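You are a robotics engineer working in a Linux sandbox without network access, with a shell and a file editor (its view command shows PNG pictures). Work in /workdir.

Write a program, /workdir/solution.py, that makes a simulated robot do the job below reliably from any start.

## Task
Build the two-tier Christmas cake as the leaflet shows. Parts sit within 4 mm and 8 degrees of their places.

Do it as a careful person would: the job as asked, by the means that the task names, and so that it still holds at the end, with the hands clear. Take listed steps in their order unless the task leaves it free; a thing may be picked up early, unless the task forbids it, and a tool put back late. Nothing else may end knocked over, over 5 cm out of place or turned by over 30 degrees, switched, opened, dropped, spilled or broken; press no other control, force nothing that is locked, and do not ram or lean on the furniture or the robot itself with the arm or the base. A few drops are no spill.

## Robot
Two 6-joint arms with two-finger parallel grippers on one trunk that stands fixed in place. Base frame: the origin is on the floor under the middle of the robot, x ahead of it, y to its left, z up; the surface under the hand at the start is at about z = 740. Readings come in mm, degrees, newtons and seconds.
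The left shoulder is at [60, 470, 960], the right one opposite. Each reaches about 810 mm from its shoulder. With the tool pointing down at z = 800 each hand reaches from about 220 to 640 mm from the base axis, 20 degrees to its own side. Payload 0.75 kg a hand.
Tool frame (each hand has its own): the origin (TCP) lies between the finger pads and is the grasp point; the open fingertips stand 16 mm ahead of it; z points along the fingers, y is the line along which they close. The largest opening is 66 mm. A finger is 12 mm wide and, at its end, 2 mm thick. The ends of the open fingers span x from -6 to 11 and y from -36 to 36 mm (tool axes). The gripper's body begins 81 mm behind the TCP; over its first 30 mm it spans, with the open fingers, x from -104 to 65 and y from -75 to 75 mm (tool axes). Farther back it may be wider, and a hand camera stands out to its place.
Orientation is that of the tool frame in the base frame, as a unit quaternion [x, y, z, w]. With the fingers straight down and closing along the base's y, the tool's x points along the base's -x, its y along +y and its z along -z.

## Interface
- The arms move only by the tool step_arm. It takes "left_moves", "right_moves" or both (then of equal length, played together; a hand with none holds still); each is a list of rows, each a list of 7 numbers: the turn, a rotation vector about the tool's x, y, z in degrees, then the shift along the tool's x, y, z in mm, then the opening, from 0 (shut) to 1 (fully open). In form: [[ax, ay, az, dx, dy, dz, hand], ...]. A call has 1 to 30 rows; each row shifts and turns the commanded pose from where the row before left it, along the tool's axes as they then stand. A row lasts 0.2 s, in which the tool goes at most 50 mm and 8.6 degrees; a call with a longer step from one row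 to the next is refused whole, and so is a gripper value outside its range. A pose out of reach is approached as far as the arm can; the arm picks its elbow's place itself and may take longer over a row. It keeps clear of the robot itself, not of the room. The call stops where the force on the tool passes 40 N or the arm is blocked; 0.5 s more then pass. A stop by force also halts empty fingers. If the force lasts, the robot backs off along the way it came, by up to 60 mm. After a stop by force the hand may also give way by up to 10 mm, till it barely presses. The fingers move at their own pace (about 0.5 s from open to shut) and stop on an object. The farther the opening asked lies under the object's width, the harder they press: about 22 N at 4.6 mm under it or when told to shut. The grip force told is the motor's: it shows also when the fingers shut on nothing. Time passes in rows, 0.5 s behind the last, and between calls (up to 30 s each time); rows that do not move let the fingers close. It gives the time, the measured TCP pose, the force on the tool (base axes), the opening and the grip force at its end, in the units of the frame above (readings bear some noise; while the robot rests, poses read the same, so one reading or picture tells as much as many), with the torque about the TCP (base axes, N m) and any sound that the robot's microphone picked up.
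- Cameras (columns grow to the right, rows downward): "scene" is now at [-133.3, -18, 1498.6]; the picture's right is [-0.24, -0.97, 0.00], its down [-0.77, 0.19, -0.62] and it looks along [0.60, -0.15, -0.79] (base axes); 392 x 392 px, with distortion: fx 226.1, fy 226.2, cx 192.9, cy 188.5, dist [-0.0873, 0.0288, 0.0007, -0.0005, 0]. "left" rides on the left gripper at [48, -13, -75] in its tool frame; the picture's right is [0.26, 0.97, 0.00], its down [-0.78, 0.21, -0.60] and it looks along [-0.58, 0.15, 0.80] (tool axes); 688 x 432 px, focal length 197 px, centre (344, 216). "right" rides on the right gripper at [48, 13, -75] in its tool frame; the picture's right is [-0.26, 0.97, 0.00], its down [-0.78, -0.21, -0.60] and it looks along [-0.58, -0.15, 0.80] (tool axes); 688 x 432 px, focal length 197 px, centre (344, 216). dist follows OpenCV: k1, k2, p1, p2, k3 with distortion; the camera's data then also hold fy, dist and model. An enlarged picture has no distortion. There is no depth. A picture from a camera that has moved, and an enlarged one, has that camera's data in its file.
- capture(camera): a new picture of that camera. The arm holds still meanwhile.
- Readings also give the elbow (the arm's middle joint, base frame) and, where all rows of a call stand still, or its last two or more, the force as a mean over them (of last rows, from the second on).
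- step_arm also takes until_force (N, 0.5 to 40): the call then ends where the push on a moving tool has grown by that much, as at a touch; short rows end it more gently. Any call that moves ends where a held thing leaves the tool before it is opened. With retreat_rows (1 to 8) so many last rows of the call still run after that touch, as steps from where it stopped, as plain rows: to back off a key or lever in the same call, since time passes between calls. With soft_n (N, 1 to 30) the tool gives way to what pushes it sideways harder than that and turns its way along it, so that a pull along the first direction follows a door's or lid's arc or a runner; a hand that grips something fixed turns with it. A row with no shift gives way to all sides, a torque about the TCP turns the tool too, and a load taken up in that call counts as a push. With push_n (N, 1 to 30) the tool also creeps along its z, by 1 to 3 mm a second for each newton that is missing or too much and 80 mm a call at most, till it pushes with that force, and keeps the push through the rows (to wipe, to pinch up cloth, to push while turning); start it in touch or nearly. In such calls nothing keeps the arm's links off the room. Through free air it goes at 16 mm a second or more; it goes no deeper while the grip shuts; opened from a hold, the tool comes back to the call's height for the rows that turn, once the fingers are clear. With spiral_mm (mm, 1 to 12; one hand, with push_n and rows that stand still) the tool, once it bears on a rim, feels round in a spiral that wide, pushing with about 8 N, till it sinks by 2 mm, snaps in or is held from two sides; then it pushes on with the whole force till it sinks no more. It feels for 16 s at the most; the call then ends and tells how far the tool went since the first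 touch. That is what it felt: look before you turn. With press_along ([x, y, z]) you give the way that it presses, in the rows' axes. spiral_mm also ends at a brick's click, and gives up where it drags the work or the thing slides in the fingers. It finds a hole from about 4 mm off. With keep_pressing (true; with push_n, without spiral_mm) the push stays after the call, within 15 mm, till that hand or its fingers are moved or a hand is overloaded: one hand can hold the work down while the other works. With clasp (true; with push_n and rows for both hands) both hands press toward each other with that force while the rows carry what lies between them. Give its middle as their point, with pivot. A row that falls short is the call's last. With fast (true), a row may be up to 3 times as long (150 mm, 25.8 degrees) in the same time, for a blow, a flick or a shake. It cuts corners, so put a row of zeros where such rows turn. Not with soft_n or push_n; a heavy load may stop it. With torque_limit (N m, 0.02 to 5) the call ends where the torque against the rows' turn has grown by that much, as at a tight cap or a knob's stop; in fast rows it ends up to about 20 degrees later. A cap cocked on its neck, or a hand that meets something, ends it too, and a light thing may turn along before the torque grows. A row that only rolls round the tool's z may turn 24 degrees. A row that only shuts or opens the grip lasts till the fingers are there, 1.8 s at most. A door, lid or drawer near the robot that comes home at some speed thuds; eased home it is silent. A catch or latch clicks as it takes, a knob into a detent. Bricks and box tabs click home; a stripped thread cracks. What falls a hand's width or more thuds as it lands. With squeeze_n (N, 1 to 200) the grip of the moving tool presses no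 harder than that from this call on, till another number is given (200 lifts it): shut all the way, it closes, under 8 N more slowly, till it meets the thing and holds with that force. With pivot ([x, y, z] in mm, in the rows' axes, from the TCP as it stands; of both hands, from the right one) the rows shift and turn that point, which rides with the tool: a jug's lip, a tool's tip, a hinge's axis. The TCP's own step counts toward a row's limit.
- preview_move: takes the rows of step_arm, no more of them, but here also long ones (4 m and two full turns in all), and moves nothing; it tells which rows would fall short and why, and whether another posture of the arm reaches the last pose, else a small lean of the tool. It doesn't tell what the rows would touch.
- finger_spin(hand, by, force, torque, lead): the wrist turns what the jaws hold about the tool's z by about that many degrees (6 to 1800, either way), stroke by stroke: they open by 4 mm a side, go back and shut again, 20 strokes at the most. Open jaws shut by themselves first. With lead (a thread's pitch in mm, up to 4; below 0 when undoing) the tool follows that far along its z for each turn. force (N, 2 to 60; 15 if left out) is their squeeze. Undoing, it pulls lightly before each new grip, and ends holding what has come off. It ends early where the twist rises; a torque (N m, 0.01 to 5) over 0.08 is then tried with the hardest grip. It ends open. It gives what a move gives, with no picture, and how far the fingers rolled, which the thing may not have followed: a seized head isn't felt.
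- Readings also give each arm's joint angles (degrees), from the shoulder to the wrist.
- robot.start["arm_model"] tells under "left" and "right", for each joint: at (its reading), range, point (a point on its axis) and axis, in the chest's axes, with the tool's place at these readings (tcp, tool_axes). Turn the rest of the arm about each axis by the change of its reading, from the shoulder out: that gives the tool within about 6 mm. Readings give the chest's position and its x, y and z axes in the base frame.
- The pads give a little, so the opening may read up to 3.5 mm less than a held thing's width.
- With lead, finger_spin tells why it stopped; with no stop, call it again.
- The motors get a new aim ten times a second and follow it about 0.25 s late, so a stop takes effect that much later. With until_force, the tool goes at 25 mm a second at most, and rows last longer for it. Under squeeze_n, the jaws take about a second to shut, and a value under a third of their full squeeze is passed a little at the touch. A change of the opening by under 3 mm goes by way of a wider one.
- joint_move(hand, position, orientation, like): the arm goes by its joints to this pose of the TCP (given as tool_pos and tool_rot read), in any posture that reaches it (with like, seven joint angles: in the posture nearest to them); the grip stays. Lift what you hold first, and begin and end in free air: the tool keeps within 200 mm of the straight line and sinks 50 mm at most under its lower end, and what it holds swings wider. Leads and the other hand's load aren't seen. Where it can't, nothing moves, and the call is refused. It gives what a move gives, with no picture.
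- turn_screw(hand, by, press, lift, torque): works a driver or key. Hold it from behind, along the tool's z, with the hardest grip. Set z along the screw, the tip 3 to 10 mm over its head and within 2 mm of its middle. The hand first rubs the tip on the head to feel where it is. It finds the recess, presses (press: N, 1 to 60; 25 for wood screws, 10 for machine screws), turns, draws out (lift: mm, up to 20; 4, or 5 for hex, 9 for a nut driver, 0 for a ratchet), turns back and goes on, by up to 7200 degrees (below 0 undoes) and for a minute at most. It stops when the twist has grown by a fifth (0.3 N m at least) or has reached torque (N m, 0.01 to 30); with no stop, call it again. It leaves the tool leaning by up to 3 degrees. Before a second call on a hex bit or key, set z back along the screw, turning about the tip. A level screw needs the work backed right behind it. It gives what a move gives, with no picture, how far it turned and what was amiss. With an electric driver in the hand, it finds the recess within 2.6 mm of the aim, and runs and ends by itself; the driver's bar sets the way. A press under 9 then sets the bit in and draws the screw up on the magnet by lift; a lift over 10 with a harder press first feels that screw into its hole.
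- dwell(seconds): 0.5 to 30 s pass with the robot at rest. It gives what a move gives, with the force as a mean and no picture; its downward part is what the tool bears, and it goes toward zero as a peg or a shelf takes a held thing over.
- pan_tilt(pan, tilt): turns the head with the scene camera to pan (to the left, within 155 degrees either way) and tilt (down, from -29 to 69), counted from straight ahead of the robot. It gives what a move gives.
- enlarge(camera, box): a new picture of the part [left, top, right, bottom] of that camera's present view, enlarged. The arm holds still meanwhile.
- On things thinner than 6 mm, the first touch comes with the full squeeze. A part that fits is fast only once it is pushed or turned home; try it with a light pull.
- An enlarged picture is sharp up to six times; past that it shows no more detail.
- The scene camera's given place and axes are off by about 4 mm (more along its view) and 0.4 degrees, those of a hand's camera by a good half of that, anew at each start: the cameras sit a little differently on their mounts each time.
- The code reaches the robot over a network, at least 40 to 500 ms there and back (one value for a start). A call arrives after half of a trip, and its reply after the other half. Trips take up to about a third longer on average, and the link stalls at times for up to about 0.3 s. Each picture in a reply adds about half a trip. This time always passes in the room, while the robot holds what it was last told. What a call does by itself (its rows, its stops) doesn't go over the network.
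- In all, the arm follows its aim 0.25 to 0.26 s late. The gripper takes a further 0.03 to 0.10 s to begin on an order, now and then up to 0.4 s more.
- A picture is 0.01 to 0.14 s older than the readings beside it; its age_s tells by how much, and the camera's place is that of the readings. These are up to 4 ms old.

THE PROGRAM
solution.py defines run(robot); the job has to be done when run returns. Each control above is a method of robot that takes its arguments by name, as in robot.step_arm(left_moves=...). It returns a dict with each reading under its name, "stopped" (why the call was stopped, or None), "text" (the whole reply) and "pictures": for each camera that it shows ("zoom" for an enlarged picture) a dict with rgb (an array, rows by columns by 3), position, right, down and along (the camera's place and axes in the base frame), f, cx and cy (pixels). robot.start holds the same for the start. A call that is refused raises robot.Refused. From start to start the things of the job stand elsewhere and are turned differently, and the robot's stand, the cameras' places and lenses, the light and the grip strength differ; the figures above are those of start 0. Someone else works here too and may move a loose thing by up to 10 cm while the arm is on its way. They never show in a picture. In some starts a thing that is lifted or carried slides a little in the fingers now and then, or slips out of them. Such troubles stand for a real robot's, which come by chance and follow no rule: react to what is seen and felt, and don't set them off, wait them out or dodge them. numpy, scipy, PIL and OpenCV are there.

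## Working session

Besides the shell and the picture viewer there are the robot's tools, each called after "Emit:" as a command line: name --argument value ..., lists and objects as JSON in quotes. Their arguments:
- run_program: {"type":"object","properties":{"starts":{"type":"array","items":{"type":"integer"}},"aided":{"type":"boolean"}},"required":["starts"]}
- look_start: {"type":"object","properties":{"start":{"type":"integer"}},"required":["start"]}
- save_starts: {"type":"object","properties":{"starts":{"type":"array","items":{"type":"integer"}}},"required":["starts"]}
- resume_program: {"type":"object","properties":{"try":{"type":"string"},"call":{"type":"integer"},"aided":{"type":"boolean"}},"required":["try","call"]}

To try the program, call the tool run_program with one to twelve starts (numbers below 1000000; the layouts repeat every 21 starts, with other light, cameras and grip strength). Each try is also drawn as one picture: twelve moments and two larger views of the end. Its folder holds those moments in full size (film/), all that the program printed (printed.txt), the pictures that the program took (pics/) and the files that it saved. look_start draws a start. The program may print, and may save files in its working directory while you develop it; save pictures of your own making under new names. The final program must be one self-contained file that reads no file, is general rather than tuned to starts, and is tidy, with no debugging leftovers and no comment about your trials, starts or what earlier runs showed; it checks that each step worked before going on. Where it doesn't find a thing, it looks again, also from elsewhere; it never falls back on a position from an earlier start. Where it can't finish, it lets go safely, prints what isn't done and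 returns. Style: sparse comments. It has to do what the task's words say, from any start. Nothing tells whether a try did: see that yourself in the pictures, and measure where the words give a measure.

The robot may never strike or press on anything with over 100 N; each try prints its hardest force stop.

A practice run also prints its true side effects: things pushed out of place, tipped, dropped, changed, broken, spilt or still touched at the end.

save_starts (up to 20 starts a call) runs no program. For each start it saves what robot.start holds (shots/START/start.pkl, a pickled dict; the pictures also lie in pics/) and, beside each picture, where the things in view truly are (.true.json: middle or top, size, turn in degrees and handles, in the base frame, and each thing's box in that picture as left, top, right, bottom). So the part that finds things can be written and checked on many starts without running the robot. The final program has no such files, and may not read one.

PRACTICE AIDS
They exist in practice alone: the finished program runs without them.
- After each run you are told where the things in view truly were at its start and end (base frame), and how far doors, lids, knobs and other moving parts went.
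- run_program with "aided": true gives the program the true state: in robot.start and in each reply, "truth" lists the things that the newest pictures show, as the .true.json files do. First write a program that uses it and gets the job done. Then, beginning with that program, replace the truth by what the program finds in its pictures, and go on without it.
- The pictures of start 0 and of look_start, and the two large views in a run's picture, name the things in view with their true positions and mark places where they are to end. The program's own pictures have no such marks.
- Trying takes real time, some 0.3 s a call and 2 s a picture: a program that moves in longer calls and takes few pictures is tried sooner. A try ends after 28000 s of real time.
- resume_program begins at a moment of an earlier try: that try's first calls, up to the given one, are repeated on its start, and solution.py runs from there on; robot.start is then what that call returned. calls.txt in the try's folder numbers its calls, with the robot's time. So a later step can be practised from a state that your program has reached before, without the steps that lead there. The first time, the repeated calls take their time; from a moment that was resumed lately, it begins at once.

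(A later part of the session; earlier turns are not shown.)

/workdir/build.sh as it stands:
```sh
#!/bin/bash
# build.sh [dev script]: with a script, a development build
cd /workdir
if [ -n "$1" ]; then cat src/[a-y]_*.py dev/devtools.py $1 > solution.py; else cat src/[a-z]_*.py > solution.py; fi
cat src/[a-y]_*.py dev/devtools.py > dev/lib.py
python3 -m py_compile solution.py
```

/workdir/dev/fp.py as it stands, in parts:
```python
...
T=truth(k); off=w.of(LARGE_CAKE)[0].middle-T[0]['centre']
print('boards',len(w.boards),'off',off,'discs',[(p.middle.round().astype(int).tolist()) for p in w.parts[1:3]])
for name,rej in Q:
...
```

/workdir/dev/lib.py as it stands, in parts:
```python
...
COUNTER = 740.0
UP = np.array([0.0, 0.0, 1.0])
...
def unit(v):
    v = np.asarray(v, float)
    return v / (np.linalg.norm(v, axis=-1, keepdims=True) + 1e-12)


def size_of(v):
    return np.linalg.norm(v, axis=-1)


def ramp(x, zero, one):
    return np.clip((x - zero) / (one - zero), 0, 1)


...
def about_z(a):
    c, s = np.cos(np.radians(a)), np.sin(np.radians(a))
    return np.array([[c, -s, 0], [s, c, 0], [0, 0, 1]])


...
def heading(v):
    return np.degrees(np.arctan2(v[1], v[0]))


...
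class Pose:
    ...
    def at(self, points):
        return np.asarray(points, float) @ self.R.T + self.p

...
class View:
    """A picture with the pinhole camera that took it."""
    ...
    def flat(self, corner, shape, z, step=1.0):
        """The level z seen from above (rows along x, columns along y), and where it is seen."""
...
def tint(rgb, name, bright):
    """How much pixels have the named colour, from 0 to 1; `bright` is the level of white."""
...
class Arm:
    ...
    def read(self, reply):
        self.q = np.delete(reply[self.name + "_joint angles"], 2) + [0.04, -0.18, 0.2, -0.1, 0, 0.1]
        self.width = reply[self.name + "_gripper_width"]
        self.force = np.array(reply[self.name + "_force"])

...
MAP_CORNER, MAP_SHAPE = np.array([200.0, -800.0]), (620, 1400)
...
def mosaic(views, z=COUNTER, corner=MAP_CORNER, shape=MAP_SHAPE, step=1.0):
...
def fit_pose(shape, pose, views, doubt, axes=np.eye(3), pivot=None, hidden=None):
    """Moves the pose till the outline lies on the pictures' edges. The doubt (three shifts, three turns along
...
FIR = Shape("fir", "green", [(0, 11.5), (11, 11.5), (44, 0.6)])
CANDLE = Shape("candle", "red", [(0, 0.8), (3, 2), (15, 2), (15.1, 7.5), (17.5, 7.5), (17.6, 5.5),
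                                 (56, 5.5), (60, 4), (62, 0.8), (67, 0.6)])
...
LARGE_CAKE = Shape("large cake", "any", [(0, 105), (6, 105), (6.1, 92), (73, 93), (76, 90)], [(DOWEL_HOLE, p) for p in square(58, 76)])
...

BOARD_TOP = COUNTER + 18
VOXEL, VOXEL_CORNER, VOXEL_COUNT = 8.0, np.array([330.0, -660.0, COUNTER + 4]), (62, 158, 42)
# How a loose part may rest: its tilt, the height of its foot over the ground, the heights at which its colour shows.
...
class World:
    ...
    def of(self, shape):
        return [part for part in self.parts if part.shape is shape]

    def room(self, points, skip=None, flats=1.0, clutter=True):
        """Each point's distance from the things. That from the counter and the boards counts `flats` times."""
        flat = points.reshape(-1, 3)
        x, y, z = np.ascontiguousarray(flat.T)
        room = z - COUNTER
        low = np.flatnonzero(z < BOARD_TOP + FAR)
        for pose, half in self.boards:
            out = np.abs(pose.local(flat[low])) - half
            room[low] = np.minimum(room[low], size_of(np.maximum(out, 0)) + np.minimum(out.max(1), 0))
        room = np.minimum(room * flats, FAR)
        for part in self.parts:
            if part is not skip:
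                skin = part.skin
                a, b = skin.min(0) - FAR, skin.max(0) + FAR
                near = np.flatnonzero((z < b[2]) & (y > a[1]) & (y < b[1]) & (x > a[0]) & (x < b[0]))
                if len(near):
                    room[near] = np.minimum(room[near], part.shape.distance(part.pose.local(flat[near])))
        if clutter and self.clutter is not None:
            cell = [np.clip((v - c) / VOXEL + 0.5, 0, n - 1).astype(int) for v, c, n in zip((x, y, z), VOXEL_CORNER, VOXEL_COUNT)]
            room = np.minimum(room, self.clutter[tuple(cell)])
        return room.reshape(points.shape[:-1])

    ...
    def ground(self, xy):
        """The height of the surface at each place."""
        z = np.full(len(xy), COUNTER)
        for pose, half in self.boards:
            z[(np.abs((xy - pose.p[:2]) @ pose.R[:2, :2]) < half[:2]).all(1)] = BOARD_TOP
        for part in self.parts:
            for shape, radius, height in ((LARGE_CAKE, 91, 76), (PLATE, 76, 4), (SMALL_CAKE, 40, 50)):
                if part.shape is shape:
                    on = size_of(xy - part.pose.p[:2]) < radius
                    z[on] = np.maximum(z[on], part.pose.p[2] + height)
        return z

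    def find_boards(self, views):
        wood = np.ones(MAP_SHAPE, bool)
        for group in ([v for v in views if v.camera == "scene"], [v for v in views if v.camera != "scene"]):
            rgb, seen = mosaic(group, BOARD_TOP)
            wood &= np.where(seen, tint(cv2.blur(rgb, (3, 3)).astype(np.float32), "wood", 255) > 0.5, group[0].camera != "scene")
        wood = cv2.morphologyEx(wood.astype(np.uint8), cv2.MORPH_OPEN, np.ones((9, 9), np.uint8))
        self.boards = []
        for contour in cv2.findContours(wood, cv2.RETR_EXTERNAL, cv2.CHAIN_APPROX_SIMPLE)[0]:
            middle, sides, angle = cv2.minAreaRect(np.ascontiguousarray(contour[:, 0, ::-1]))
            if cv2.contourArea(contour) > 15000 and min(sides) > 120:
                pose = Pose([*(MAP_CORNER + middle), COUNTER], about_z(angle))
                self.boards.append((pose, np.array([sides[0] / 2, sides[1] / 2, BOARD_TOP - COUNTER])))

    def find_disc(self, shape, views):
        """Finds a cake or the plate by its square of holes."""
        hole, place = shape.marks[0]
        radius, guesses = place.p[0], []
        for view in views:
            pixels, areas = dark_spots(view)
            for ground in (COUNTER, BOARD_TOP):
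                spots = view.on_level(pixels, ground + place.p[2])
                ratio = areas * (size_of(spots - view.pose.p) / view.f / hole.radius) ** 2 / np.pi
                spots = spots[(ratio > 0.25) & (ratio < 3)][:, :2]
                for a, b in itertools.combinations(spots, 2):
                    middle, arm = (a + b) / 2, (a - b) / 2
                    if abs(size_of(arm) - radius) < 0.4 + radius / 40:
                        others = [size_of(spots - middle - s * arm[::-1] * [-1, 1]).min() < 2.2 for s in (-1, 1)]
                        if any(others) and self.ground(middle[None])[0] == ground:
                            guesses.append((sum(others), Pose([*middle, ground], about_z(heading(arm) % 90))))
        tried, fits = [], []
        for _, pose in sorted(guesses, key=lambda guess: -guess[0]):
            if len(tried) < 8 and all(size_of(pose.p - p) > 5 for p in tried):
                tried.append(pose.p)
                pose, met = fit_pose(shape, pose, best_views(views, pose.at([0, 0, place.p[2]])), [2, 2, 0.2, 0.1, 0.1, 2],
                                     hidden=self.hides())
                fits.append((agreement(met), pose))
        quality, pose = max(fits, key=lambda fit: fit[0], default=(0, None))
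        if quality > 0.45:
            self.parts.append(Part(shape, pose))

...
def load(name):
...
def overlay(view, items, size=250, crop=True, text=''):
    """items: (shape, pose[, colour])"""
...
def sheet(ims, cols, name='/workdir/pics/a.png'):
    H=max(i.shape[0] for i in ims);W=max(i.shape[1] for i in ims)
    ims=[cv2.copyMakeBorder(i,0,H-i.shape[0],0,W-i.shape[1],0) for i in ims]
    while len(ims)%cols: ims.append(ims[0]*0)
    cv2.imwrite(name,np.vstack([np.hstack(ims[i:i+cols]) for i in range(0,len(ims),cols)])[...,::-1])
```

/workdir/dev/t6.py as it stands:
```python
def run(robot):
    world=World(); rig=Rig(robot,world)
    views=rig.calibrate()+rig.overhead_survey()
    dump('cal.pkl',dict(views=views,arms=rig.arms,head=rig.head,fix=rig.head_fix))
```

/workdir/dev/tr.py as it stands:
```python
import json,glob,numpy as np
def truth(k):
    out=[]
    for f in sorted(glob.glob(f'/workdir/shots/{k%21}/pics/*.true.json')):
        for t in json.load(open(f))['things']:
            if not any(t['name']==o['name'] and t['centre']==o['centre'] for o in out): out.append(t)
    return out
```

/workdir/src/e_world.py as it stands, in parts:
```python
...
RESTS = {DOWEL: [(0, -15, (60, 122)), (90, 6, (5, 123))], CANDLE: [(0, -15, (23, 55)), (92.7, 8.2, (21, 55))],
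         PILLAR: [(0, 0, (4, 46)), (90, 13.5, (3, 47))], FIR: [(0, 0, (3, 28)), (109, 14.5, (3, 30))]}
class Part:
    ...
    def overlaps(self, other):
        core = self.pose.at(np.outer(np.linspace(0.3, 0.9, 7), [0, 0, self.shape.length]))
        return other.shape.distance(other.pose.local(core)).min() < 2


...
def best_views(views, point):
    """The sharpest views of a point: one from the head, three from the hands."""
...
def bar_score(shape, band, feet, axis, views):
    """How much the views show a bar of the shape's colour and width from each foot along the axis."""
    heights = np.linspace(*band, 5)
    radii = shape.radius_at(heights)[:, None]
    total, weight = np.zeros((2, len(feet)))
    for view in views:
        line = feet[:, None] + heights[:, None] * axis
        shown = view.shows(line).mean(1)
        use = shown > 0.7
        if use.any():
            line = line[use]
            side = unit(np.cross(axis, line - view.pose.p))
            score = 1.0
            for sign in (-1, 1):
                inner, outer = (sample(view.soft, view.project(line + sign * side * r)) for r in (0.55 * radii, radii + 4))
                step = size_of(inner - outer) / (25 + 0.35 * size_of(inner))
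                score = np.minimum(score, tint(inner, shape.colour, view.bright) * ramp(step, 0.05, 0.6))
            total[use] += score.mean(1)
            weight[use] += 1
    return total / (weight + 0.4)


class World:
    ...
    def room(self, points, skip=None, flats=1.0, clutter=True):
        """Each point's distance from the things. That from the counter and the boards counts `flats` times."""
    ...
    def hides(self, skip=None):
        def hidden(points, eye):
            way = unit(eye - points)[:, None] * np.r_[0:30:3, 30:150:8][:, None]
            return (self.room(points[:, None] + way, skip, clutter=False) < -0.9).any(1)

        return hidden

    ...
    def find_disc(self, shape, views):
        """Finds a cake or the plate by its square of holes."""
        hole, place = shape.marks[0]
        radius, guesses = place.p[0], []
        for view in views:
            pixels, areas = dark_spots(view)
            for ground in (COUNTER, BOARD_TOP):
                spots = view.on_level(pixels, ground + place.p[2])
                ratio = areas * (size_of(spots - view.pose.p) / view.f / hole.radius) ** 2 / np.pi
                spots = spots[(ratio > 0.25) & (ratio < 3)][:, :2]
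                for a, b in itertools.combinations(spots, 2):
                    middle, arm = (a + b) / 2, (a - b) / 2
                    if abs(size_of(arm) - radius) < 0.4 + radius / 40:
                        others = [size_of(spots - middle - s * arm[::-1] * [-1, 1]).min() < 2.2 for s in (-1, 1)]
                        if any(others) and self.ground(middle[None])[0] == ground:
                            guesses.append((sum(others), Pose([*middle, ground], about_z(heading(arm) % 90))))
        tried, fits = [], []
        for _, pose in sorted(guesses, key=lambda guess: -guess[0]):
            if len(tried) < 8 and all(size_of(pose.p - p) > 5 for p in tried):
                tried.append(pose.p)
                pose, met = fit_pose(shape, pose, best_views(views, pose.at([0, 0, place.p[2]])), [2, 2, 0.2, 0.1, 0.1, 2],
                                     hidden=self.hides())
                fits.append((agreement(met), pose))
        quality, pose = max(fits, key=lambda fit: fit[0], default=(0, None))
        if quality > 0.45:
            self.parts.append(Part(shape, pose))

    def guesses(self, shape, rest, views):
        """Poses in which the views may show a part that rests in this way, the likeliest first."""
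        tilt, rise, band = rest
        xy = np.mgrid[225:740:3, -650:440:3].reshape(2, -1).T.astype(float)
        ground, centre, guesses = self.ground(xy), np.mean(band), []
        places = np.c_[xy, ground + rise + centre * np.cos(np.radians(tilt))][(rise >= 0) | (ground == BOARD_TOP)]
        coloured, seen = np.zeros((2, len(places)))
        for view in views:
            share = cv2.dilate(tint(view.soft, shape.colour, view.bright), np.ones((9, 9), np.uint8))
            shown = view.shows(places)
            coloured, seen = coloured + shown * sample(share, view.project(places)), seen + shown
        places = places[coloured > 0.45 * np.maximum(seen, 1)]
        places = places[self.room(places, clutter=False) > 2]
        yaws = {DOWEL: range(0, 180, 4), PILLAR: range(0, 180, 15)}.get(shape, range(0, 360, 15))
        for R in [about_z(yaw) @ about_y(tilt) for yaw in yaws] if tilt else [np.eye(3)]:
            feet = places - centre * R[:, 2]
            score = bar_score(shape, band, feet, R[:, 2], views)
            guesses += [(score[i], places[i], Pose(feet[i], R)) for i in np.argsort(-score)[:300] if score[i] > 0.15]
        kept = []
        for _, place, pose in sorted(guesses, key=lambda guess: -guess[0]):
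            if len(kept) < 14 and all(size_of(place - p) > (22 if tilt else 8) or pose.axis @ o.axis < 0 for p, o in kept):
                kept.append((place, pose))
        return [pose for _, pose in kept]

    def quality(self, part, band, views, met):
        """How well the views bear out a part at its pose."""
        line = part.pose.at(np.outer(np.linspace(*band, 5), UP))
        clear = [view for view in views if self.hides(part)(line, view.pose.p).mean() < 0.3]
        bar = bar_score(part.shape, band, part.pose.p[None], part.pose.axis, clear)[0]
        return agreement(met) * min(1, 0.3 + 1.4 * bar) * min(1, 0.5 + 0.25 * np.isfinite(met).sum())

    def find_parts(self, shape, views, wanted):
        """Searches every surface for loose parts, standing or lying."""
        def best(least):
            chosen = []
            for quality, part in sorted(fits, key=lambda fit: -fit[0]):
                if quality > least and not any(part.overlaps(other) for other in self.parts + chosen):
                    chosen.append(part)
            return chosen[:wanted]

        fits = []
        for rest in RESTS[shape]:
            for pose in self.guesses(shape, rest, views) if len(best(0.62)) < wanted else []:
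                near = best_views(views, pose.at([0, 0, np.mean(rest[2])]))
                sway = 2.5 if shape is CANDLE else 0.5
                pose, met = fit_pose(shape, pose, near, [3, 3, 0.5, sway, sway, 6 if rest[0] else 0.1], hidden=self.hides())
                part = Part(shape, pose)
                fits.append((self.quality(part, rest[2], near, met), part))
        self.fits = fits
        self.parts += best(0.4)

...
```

View /workdir/pics/a.png

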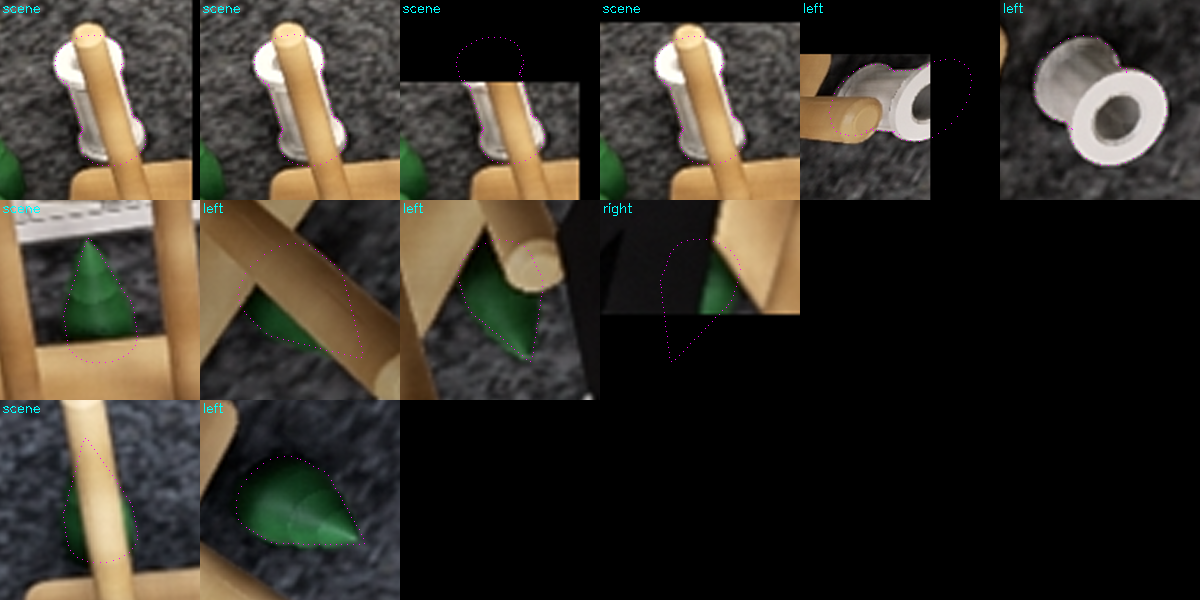

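```bash
cd /workdir && python3 - <<'E'
s=open('src/e_world.py').read()
a=s.index('        kept = []\n'); b=s.index('    def quality(')
s=s[:a]+'''        return [Part(shape, pose) for _, pose in sorted(guesses, key=lambda guess: -guess[0])]

'''+s[b:]
s=s.replace("guesses += [(score[i], places[i], Pose(feet[i], R)) for i in np.argsort(-score)[:300] if score[i] > 0.15]",
"guesses += [(score[i], Pose(feet[i], R)) for i in np.argsort(-score)[:100 if tilt else 900] if score[i] > 0.15]")
s=s.replace('"""Poses in which the views may show a part that rests in this way, the likeliest first."""','"""Parts resting in this way that the views may show, the likeliest first."""')
a=s.index('        fits = []\n        for rest in RESTS'); b=s.index('        self.fits = fits')
s=s[:a]+'''        fits = []
        for rest in RESTS[shape]:
            tried, sure = [], best(0.62)
            for guess in self.guesses(shape, rest, views) if len(sure) < wanted else []:
                if len(tried) == 14 or len(sure) == wanted:
                    break
                if any(guess.overlaps(other) for other in sure) or any(
                        size_of(guess.middle - o.middle) < (22 if rest[0] else 8) and guess.pose.axis @ o.pose.axis > 0 for o in tried):
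                    continue
                near = best_views(views, guess.middle)
                sway = 2.5 if shape is CANDLE else 0.5
                pose, met = fit_pose(shape, guess.pose, near, [3, 3, 0.5, sway, sway, 6 if rest[0] else 0.1], hidden=self.hides())
                part = Part(shape, pose)
                fits.append((self.quality(part, rest[2], near, met), part))
                tried, sure = tried + [guess], best(0.62)
'''+s[b:]
s=s.replace('''            way = unit(eye - points)[:, None] * np.r_[0:30:3, 30:150:8][:, None]
            return (self.room(points[:, None] + way, skip, clutter=False) < -0.9).any(1)
''','''            steps = np.r_[0:30:3, 30:190:5]
            rays = points[:, None] + unit(eye - points)[:, None] * steps[:, None]
            return (self.room(rays, skip, clutter=False) < np.minimum(steps / 15 - 0.9, 1.2)).any(1)
''')
s=s.replace('''    total, weight = np.zeros((2, len(feet)))
    for view in views:
''','''    total, weight = np.zeros((2, 2, len(feet)))
    for view in views:
''').replace('''            total[use] += score.mean(1)
            weight[use] += 1
    return total / (weight + 0.4)
''','''            total[int(view.camera == "scene"), use] += score.mean(1)
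            weight[int(view.camera == "scene"), use] += 1
    return (total[0] + total[1] / np.maximum(weight[1], 1)) / (weight[0] + (weight[1] > 0) + 0.4)
''').replace("coloured > 0.45 * np.maximum(seen, 1)","coloured > 0.3 * np.maximum(seen, 1)")
open('src/e_world.py','w').write(s)
E
./build.sh dev/t6.py; cd dev; (for k in 0 13 16; do python3 fp.py $k 015; done > /tmp/o1) & (for k in 10 14 19; do python3 fp.py $k 015; done > /tmp/o2); wait; cat /tmp/o1 /tmp/o2 | grep -v '^boards 2' | tr -d "'"
```

```text
boards 0.6s; large cake 0.6s; tier plate 0.5s; small cake 0.8s; dowel 0.9s; candle 0.6s; fir 2.7s; pillar 9.6s; clutter 1.4s; 
dowel [q0.78 e0.4 t0, q0.75 e0.4 t0, q0.70 e0.5 t0, q0.63 e0.5 t0] rej []
candle [q0.67 e0.8 t2, q0.66 e55.0 t2, q0.65 e1.0 t1, q0.63 e0.8 t3] rej []
fir [q0.85 e1.0 t109, q0.80 e0.6 t0, q0.78 e0.8 t0, q0.72 e0.8 t0] rej [(0.19, [578, 224, 762], 0)]
pillar [q0.90 e0.8 t0, q0.88 e1.4 t90, q0.83 e0.6 t0, q0.81 e0.6 t0] rej [(0.34, [712, -346, 765], 0)]
boards 0.6s; large cake 0.5s; tier plate 0.6s; small cake 1.2s; dowel 0.8s; candle 1.6s; fir 4.2s; pillar 8.1s; clutter 0.9s; 
dowel [q0.86 e0.2 t0, q0.85 e0.6 t0, q0.80 e0.8 t0, q0.66 e0.9 t0] rej []
candle [q0.68 e1.2 t3, q0.67 e1.2 t3, q0.66 e1.8 t2, q0.62 e54.0 t2] rej [(0.16, [391, 93, 776], 1)]
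fir [q0.88 e1.2 t0, q0.88 e1.4 t0, q0.82 e1.5 t0, q0.44 e28.4 t109] rej [(0.38, [654, 32, 780], 0)]
pillar [q0.96 e1.8 t90, q0.89 e1.1 t0, q0.88 e1.0 t0, q0.57 e2.6 t90] rej [(0.48, [729, -197, 753], 90)]
boards 0.5s; large cake 0.5s; tier plate 0.4s; small cake 0.8s; dowel 0.6s; candle 0.4s; fir 2.0s; pillar 10.0s; clutter 0.9s; 
dowel [q0.84 e1.2 t0, q0.83 e1.6 t0, q0.76 e0.9 t0, q0.69 e0.8 t0] rej []
candle [q0.72 e1.4 t3, q0.68 e1.5 t0, q0.68 e1.4 t3, q0.67 e54.3 t1] rej []
fir [q0.82 e1.0 t0, q0.81 e1.7 t0, q0.80 e1.4 t109, q0.75 e2.8 t109] rej [(0.32, [639, 146, 762], 0)]
pillar [q0.90 e1.1 t0, q0.90 e1.5 t0, q0.80 e1.3 t0, q0.78 e1.6 t90] rej [(0.45, [697, -263, 753], 90)]
boards 0.7s; large cake 0.5s; tier plate 0.6s; small cake 0.8s; dowel 0.8s; candle 0.7s; fir 0.7s; pillar 1.6s; clutter 1.4s; 
dowel [q0.80 e3.0 t0, q0.79 e2.4 t0, q0.78 e2.3 t0, q0.76 e2.5 t0] rej []
candle [q0.71 e54.4 t2, q0.71 e2.9 t2, q0.69 e2.9 t2, q0.66 e3.3 t3] rej []
fir [q0.88 e2.7 t0, q0.86 e3.7 t0, q0.78 e2.8 t0, q0.72 e2.3 t0] rej []
pillar [q0.93 e3.7 t0, q0.86 e2.6 t0, q0.83 e2.0 t0, q0.81 e2.3 t0] rej []
boards 0.4s; large cake 0.5s; tier plate 0.5s; small cake 0.4s; dowel 0.5s; candle 0.4s; fir 4.3s; pillar 1.3s; clutter 1.3s; 
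dowel [q0.82 e0.4 t0, q0.82 e0.7 t0, q0.79 e0.7 t0, q0.77 e0.5 t0] rej [(0.23, [577, 7, 807], 0)]
candle [q0.67 e1.3 t1, q0.65 e54.4 t2, q0.65 e1.1 t3, q0.63 e1.0 t2] rej []
fir [q0.87 e0.7 t0, q0.82 e0.8 t0, q0.74 e1.0 t0, q0.57 e21.6 t0] rej [(0.15, [676, 68, 762], 0)]
pillar [q0.96 e0.8 t0, q0.85 e0.8 t0, q0.84 e0.7 t0, q0.75 e0.7 t0] rej [(0.22, [227, -652, 765], 0)]
boards 0.7s; large cake 0.7s; tier plate 0.6s; small cake 0.6s; dowel 1.1s; candle 0.7s; fir 0.6s; pillar 7.7s; clutter 1.0s; 
dowel [q0.86 e1.2 t0, q0.84 e0.7 t0, q0.77 e0.9 t0, q0.73 e1.0 t0] rej []
candle [q0.71 e0.8 t2, q0.69 e0.8 t2, q0.69 e1.2 t2, q0.64 e54.9 t2] rej []
fir [q0.86 e0.8 t0, q0.76 e2.7 t0, q0.75 e2.1 t0, q0.73 e1.1 t0] rej []
pillar [q0.92 e1.4 t0, q0.86 e1.1 t0, q0.80 e1.0 t0, q0.77 e1.4 t90] rej [(0.41, [725, 140, 765], 0)]
```

```bash
cd /workdir/dev; cat > fq.py <<'E'
from lib import *
from tr import truth
ims=[]
for k,shape,c in [(13,FIR,[658,31,762]),(14,FIR,[672,67,762])]:
    views=load(f'/workdir/runs/015_start{k}/cal.pkl')['views']
    w=load(f'w{k}.pkl')['world']
    off=w.of(LARGE_CAKE)[0].middle-truth(k)[0]['centre']; off[2]=0
    bad=w.of(FIR)[-1]; print(bad.middle,w.boards)
    w.parts=[p for p in w.parts if p.shape is not shape]
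    pose=Pose(np.array(c)+off-UP*shape.length/2)
    band=RESTS[shape][0][2]
    near=best_views(views,pose.p)
    p2,met=fit_pose(shape,pose,near,[3,3,.5,.5,.5,6],hidden=w.hides())
    line=p2.at(np.outer(np.linspace(*band, 5), UP))
    print([w.hides()(line,v.pose.p).mean() for v in near],[w.room(line)],met,p2.p-pose.p,w.quality(Part(shape,p2),band,near,met))
    for p,h in w.boards: print(p.p,heading(p.R[:,0]),h)
    ims+=[overlay(v,[(shape,p2),(shape,bad.pose,(0,255,255))],size=250,text=v.camera) for v in near[:4]]+[np.zeros((200,200,3),np.uint8)]*(4-len(near))
sheet(ims,4)
E
python3 fq.py
```

```text
[684.46  31.59 747.29] [[<lib.Pose object at 0x7f8df9674f50>, array([111.5, 155. ,  18. ])], [<lib.Pose object at 0x7f8df9674fb0>, array([145.97, 113.3 ,  18.  ])]]
[np.float64(0.4), np.float64(1.0), np.float64(0.4), np.float64(0.4)] [array([-0.6 , -0.6 , -0.6 ,  3.84, 10.09])] [0.85  nan 0.76  nan] [ 1.29 -0.57  0.09] 0.2416306108350498
[507.   78.5 740. ] 90.0 [111.5 155.   18. ]
[ 508.48 -446.24  740.  ] 15.350133895874022 [145.97 113.3   18.  ]
[659.1   71.31 779.99] [[<lib.Pose object at 0x7f8df9665970>, array([163.5, 110.5,  18. ])], [<lib.Pose object at 0x7f8df9665910>, array([145.8 , 111.68,  18.  ])]]
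[np.float64(1.0), np.float64(0.4)] [array([-0.42, -0.42, -0.42,  3.83, 10.08])] [0.2  0.91] [3.14 0.07 0.08] 0.16638384372258117
[510.5 -17.5 740. ] 0.0 [163.5 110.5  18. ]
[ 500.2  -537.59  740.  ] 10.619654655456545 [145.8  111.68  18.  ]
```

```bash
cd /workdir && sed -i 's/cv2.MORPH_OPEN, np.ones((9, 9), np.uint8))/cv2.MORPH_OPEN, np.ones((25, 25), np.uint8))/' src/e_world.py && sed -i "s/print('boards',len(w.boards),/print('B',[(h[:2].round().tolist()) for p,h in w.boards],/" dev/fp.py && ./build.sh dev/t6.py; cd dev; (for k in 0 13 16; do python3 fp.py $k 015; done > /tmp/o1) & (for k in 10 14 19; do python3 fp.py $k 015; done > /tmp/o2); wait; cat /tmp/o1 /tmp/o2 | grep '^B\|^fir' | tr -d "'"
cat > cl.py <<'E'
from lib import *
ims=[]
for k in (0,13,16,10,14,19):
    w=load(f'w{k}.pkl')['world']
    views=load(f'/workdir/runs/015_start{k}/cal.pkl')['views']
    rgb,seen=mosaic(views[:8])
    if w.clutter is not None:
        h=(w.clutter<0).sum(2)
        for i,j in zip(*np.nonzero(h)):
            x,y=(VOXEL_CORNER[:2]+np.array([i,j])*VOXEL-MAP_CORNER).astype(int)
            cv2.circle(rgb,(int(y),int(x)),3,(255,int(min(255,h[i,j]*8)),0),-1)
    for p,hh in w.boards:
        c=p.at(np.array([[1,1,0],[1,-1,0],[-1,-1,0],[-1,1,0]])*hh)[:,:2]-MAP_CORNER
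        cv2.polylines(rgb,[c[:,::-1].astype(np.int32)],True,(0,255,255),2)
    ims.append(cv2.resize(rgb[::-1,::-1],None,fx=.5,fy=.5,interpolation=cv2.INTER_AREA))
sheet(ims,2)
E
python3 cl.py
```

```text
B [[146.0, 112.0], [112.0, 146.0]] off [-6.5   1.53 -0.17] discs [[412, -545, 770], [296, -125, 765]]
fir [q0.85 e1.0 t109, q0.80 e0.6 t0, q0.78 e0.8 t0, q0.72 e0.8 t0] rej [(0.19, [578, 224, 762], 0)]
B [[111.0, 145.0], [146.0, 112.0]] off [ 2.11 -1.33 -0.17] discs [[528, -475, 770], [370, -158, 765]]
fir [q0.88 e1.2 t0, q0.88 e1.4 t0, q0.82 e1.5 t0, q0.78 e1.5 t0] rej []
B [[111.0, 127.0], [78.0, 145.0]] off [ 5.   -2.4  -0.16] discs [[386, -407, 770], [338, -201, 765]]
fir [q0.83 e1.3 t109, q0.82 e1.0 t0, q0.81 e1.7 t0, q0.74 e2.8 t109] rej [(0.31, [640, 146, 762], 0)]
B [[111.0, 145.0], [145.0, 111.0]] off [-0.63 -4.93 -0.08] discs [[386, -345, 770], [380, -79, 765]]
fir [q0.88 e2.7 t0, q0.86 e3.7 t0, q0.78 e2.8 t0, q0.72 e2.3 t0] rej []
B [[144.0, 110.0], [145.0, 110.0]] off [-1.56  1.51 -0.15] discs [[581, -543, 770], [350, -324, 765]]
fir [q0.87 e0.7 t0, q0.82 e0.9 t0, q0.74 e1.0 t0, q0.55 e1.4 t0] rej [(0.15, [657, 71, 762], 0)]
B [[112.0, 126.0], [147.0, 112.0]] off [ 3.27 -0.53 -0.18] discs [[472, -491, 770], [318, -137, 765]]
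fir [q0.86 e0.8 t0, q0.78 e2.7 t0, q0.75 e2.0 t0, q0.73 e1.1 t0] rej []
```

View /workdir/pics/a.png

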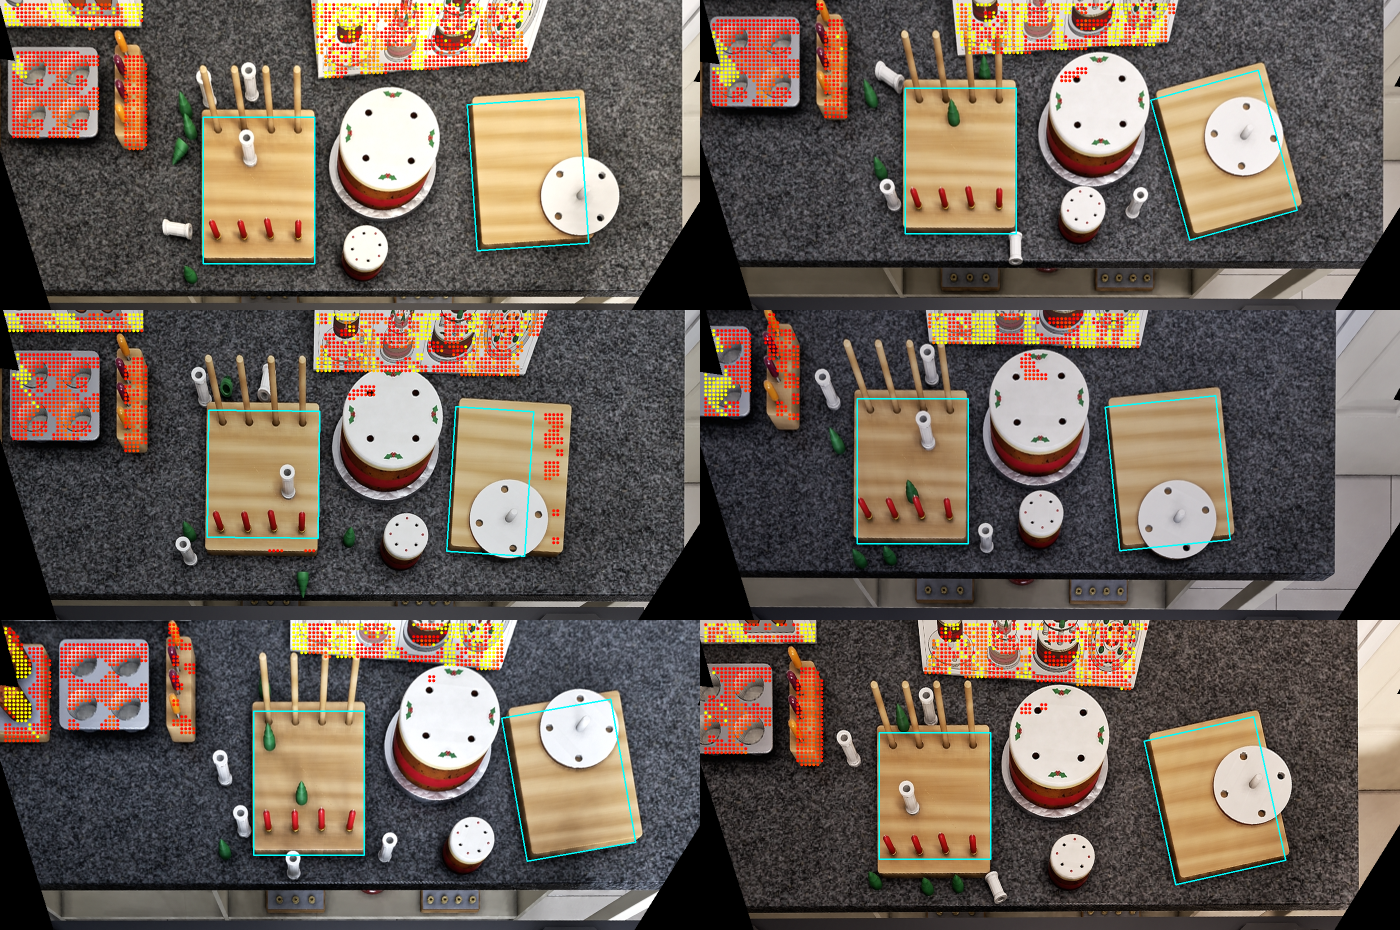

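```bash
cd /workdir && python3 - <<'E'
s=open('src/e_world.py').read()
a=s.index('        wood = np.ones(MAP_SHAPE, bool)'); b=s.index('        self.boards = []\n        for contour')
s=s[:a]+'''        votes = np.zeros(MAP_SHAPE)
        for group in [[v for v in views if v.camera == "scene"]] + [[v] for v in views if v.camera != "scene"]:
            rgb, seen = mosaic(group, BOARD_TOP)
            wood = tint(cv2.blur(rgb, (3, 3)).astype(np.float32), "wood", 255) > 0.5
            votes += seen * (wood - 0.45) * (1.5 if len(group) > 1 else 1)
        wood = cv2.morphologyEx((votes > 0).astype(np.uint8), cv2.MORPH_CLOSE, np.ones((15, 15), np.uint8))
        wood = cv2.morphologyEx(wood, cv2.MORPH_OPEN, np.ones((25, 25), np.uint8))
'''+s[b:]
open('src/e_world.py','w').write(s)
E
./build.sh dev/t6.py; cd dev; cat > fb.py <<'E'
from lib import *
for run,ks in (('014',(5,7,16)),('015',(0,13,16,10,14,19))):
  for k in ks:
    w=World(); w.find_boards(load(f'/workdir/runs/{run}_start{k}/cal.pkl')['views']); print(k,[(p.p[:2].round().tolist(),h[:2].round().tolist()) for p,h in w.boards])
E
python3 fb.py
```

```text
5 [([636.0, 407.0], [182.0, 184.0]), ([476.0, 33.0], [117.0, 168.0]), ([417.0, -296.0], [304.0, 205.0])]
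7 [([659.0, 240.0], [144.0, 98.0]), ([456.0, -532.0], [119.0, 164.0]), ([480.0, -3.0], [202.0, 133.0])]
16 [([467.0, 73.0], [112.0, 151.0]), ([469.0, -411.0], [113.0, 151.0])]
0 [([469.0, -456.0], [149.0, 112.0]), ([438.0, 84.0], [114.0, 147.0])]
13 [([511.0, 80.0], [159.0, 113.0]), ([505.0, -448.0], [150.0, 113.0])]
16 [([473.0, 76.0], [114.0, 146.0]), ([475.0, -415.0], [112.0, 146.0])]
10 [([496.0, 174.0], [112.0, 146.0]), ([492.0, -336.0], [146.0, 111.0])]
14 [([492.0, -16.0], [116.0, 154.0]), ([494.0, -538.0], [150.0, 115.0])]
19 [([448.0, 131.0], [147.0, 113.0]), ([453.0, -429.0], [153.0, 117.0])]
```

```bash
cd /workdir && python3 - <<'E'
s=open('src/e_world.py').read()
a=s.index('        votes = np.zeros(MAP_SHAPE)'); b=s.index('    def find_disc')
s=s[:a]+'''        votes, count = np.zeros((2, *MAP_SHAPE), np.float32)
        for group in [[v for v in views if v.camera == "scene"]] + [[v] for v in views if v.camera != "scene"]:
            rgb, seen = mosaic(group, BOARD_TOP)
            rgb, bright = cv2.blur(rgb, (3, 3)).astype(np.float32), group[0].bright
            votes, count = votes + seen * tint(rgb, "wood", bright) * ramp(rgb[..., 0] / bright, 0.3, 0.5), count + seen
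        wood, sides = (votes / np.maximum(count, 1)).astype(np.float32), 2 * BOARD_HALF[:2]
        self.boards = []
        for _ in range(2):
            fits = []
            for angle in np.arange(-90, 90, 1.5):
                frame = np.c_[about_z(-angle)[:2, :2] * 2, [0, 0]]
                frame[:, 2] = np.array(MAP_SHAPE[::-1]) / 2 - frame[:, :2] @ [350, 350]
                level = cv2.warpAffine(wood, frame, (700, 700), flags=cv2.WARP_INVERSE_MAP)
                inner, outer = (cv2.boxFilter(level, -1, tuple(sides[::-1] // 2 + rim), normalize=False) for rim in (0, 16))
                _, score, _, pixel = cv2.minMaxLoc(2 * inner - outer)
                fits.append((score, Pose([*(MAP_CORNER + (frame @ [*pixel, 1])[::-1]), COUNTER], about_z(angle))))
            score, pose = max(fits, key=lambda fit: fit[0])
            if score > 0.2 * sides.prod() / 4:
                self.boards.append(pose)
                corners = pose.at((BOARD_HALF + 10) * [[1, 1, 0], [1, -1, 0], [-1, -1, 0], [-1, 1, 0]])[:, :2] - MAP_CORNER
                cv2.fillConvexPoly(wood, corners[:, ::-1].astype(np.int32), 0)

'''+s[b:]
s=s.replace('BOARD_TOP = COUNTER + 18\n','BOARD_TOP, BOARD_HALF = COUNTER + 18, np.array([145, 111, 18])\n')
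s=s.replace('for pose, half in self.boards:','for pose in self.boards:').replace('flat[low])) - half','flat[low])) - BOARD_HALF').replace('< half[:2]','< BOARD_HALF[:2]')
open('src/e_world.py','w').write(s)
E
./build.sh dev/t6.py; cd dev; cat > fb.py <<'E'
from lib import *
ims=[]
for run,ks in (('014',(5,7,16)),('015',(0,13,14))):
  for k in ks:
    views=load(f'/workdir/runs/{run}_start{k}/cal.pkl')['views']; t=time.time()
    w=World(); w.find_boards(views); print(k,[(p.p[:2].round().tolist(),round(heading(p.R[:,0]))) for p in w.boards],time.time()-t)
    rgb,seen=mosaic(views[:8],BOARD_TOP)
    for p in w.boards:
        c=p.at(np.array([[1,1,0],[1,-1,0],[-1,-1,0],[-1,1,0]])*BOARD_HALF)[:,:2]-MAP_CORNER
        cv2.polylines(rgb,[c[:,::-1].astype(np.int32)],True,(0,255,255),2)
    ims.append(cv2.resize(rgb[::-1,::-1],None,fx=.35,fy=.35,interpolation=cv2.INTER_AREA))
sheet(ims,3)
E
python3 fb.py; sed -i "s/\[(h\[:2\].round().tolist()) for p,h in w.boards\]/len(w.boards)/" fp.py
```

```text
5 [([496.0, 30.0], 0), ([466.0, -482.0], -4)] 1.412782907485962
7 [([436.0, -18.0], 0), ([465.0, -530.0], -6)] 1.3619518280029297
16 [([471.0, 73.0], -2), ([473.0, -415.0], -3)] 1.3677637577056885
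0 [([438.0, 82.0], 0), ([472.0, -456.0], 4)] 1.6520154476165771
13 [([498.0, 78.0], 0), ([508.0, -448.0], 15)] 1.5842678546905518
14 [([494.0, -18.0], 0), ([499.0, -539.0], 9)] 1.5710952281951904
```

View /workdir/pics/a.png

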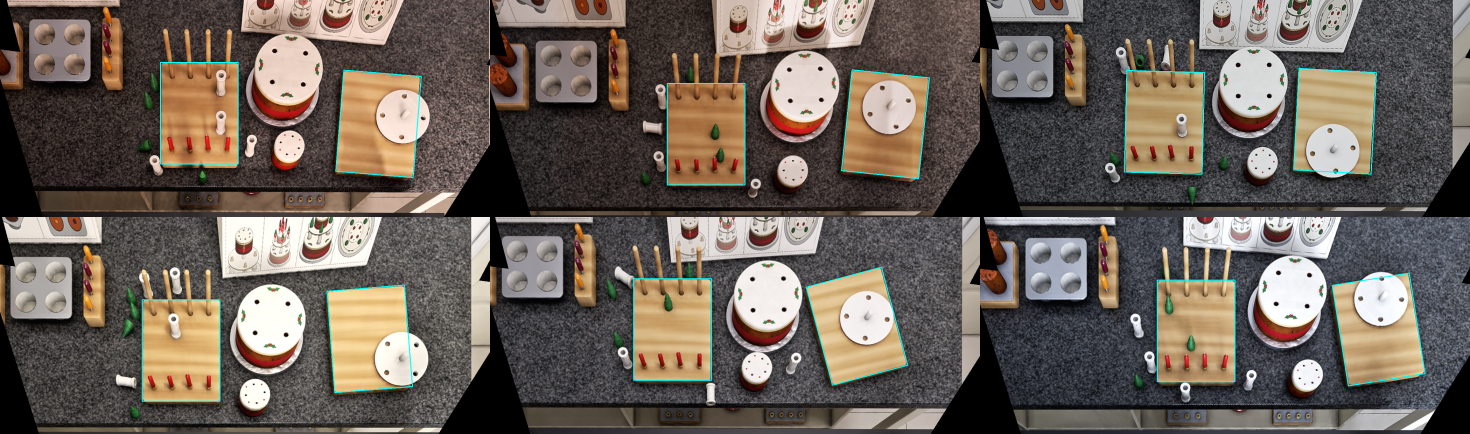

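```bash
cd /workdir/dev; cat > cc.py <<'E'
from lib import *
import pickle
for k in list(range(21))+[34,55]:
    st=pickle.load(open(f'../shots/{k}/start.pkl','rb')); out=[]
    for c in ('scene','left','right'):
        v=View(st['pictures'][c],c); rgb,seen=v.flat(MAP_CORNER+[100,200],(400,1000),COUNTER)
        px=rgb[seen].astype(float); l=px.sum(1); lo,hi=np.percentile(l,[25,55]); g=px[(l>lo)&(l<hi)]; g=np.median(g,0)
        out.append('%3d %.2f %.2f b%3d'%(g.mean(),g[0]/g[1],g[2]/g[1],v.bright))
    print(k,' | '.join(out))
E
python3 cc.py; (python3 fp.py 5 014 > /tmp/o1)& python3 fp.py 7 014 >/tmp/o2; wait; cat /tmp/o1 /tmp/o2 | tr -d "'"
```

```text
0  81 1.07 0.91 b250 |  41 1.07 0.95 b206 |  53 1.11 0.91 b251
1  68 1.01 1.01 b221 |  56 0.98 1.04 b245 |  54 1.13 0.98 b228
2  63 1.15 0.94 b251 |  45 1.09 0.96 b248 |  40 1.02 0.97 b238
3  55 1.09 0.98 b234 |  42 1.10 1.00 b238 |  37 1.08 0.95 b224
4  55 1.09 0.98 b237 |  35 1.09 0.97 b225 |  54 1.08 1.00 b253
5  55 1.29 0.88 b232 |  38 1.08 0.97 b250 |  62 1.13 0.97 b255
6  54 1.04 1.04 b248 |  40 1.00 1.10 b249 |  63 1.03 1.07 b250
7  51 1.33 0.85 b237 |  27 1.27 0.85 b223 |  47 1.20 0.93 b211
8  60 1.17 0.88 b237 |  30 1.17 0.90 b230 |  37 1.14 0.94 b234
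9  62 1.13 0.89 b197 |  52 1.08 0.92 b254 |  47 1.13 0.93 b215
10  56 1.02 1.09 b200 |  43 1.00 1.12 b220 |  39 1.05 1.16 b222
11 111 1.20 0.86 b255 |  36 0.95 0.95 b234 |  59 1.12 0.95 b255
12  69 1.01 0.94 b229 |  46 1.02 0.98 b239 |  50 1.06 0.96 b235
13  73 1.04 0.99 b237 |  25 0.96 1.04 b175 |  65 1.06 1.02 b240
14  60 1.00 1.10 b253 |  35 0.97 1.15 b226 |  45 0.98 1.11 b234
15  63 1.11 0.97 b224 |  40 1.05 1.03 b239 |  36 1.06 1.06 b205
16  62 1.02 1.02 b222 |  44 1.07 1.02 b237 |  40 1.02 1.00 b224
17  45 1.02 0.98 b182 |  48 1.04 1.00 b249 |  40 1.10 0.95 b248
18  65 1.02 1.03 b234 |  49 1.06 1.04 b220 |  45 1.07 1.02 b241
19  58 1.16 0.91 b218 |  44 1.16 0.93 b223 |  43 1.17 0.93 b217
20  69 1.01 0.97 b225 |  31 1.03 1.00 b175 |  44 1.05 0.98 b224
34  65 1.00 1.03 b251 |  40 0.95 1.07 b230 |  47 0.98 1.09 b229
55  79 1.12 1.01 b244 |  58 1.09 1.05 b229 |  59 1.14 1.02 b235
boards 1.6s; large cake 0.5s; tier plate 0.4s; small cake 0.4s; dowel 1.4s; candle 5.7s; fir 2.3s; pillar 1.4s; clutter 1.0s; 
B 2 off [-0.71 -0.52 -0.08] discs [[483, -548, 770], [382, -219, 765]]
dowel [q0.83 e15.8 t0, q0.78 e1.7 t0, q0.74 e2.1 t0, q0.64 e1.2 t0] rej [(0.61, [598, -49, 807], 0)]
candle [q0.68 e2.0 t2, q0.64 e2.6 t3, q0.63 e2.1 t1, q0.61 e54.8 t2] rej [(0.24, [387, 66, 777], 2)]
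fir [q0.79 e2.8 t109, q0.76 e2.3 t0, q0.72 e2.4 t0, q0.66 e1.6 t0] rej [(0.12, [573, 152, 762], 0)]
pillar [q0.89 e1.8 t0, q0.84 e0.9 t0, q0.82 e1.4 t0, q0.64 e1.3 t0] rej [(0.29, [251, -651, 765], 0)]
boards 1.7s; large cake 0.6s; tier plate 0.4s; small cake 0.3s; dowel 0.6s; candle 4.5s; fir 4.3s; pillar 5.5s; clutter 0.9s; 
B 2 off [-8.1   3.1  -0.17] discs [[510, -538, 770], [313, -256, 765]]
dowel [q0.82 e1.0 t0, q0.78 e1.1 t0, q0.77 e1.1 t0, q0.76 e1.2 t0] rej []
candle [q0.72 e1.3 t1, q0.70 e1.1 t1, q0.64 e55.5 t2, q0.60 e1.2 t1] rej [(0.41, [728, -313, 746], 92)]
fir [q0.73 e2.2 t0, q0.68 e1.1 t0, q0.63 e1.1 t0, q0.58 e1.5 t0] rej [(0.26, [618, 25, 762], 0)]
pillar [q0.84 e2.1 t90, q0.84 e1.5 t0, q0.65 e1.4 t0, q0.52 e0.5 t0] rej [(0.38, [706, -409, 753], 90)]
```

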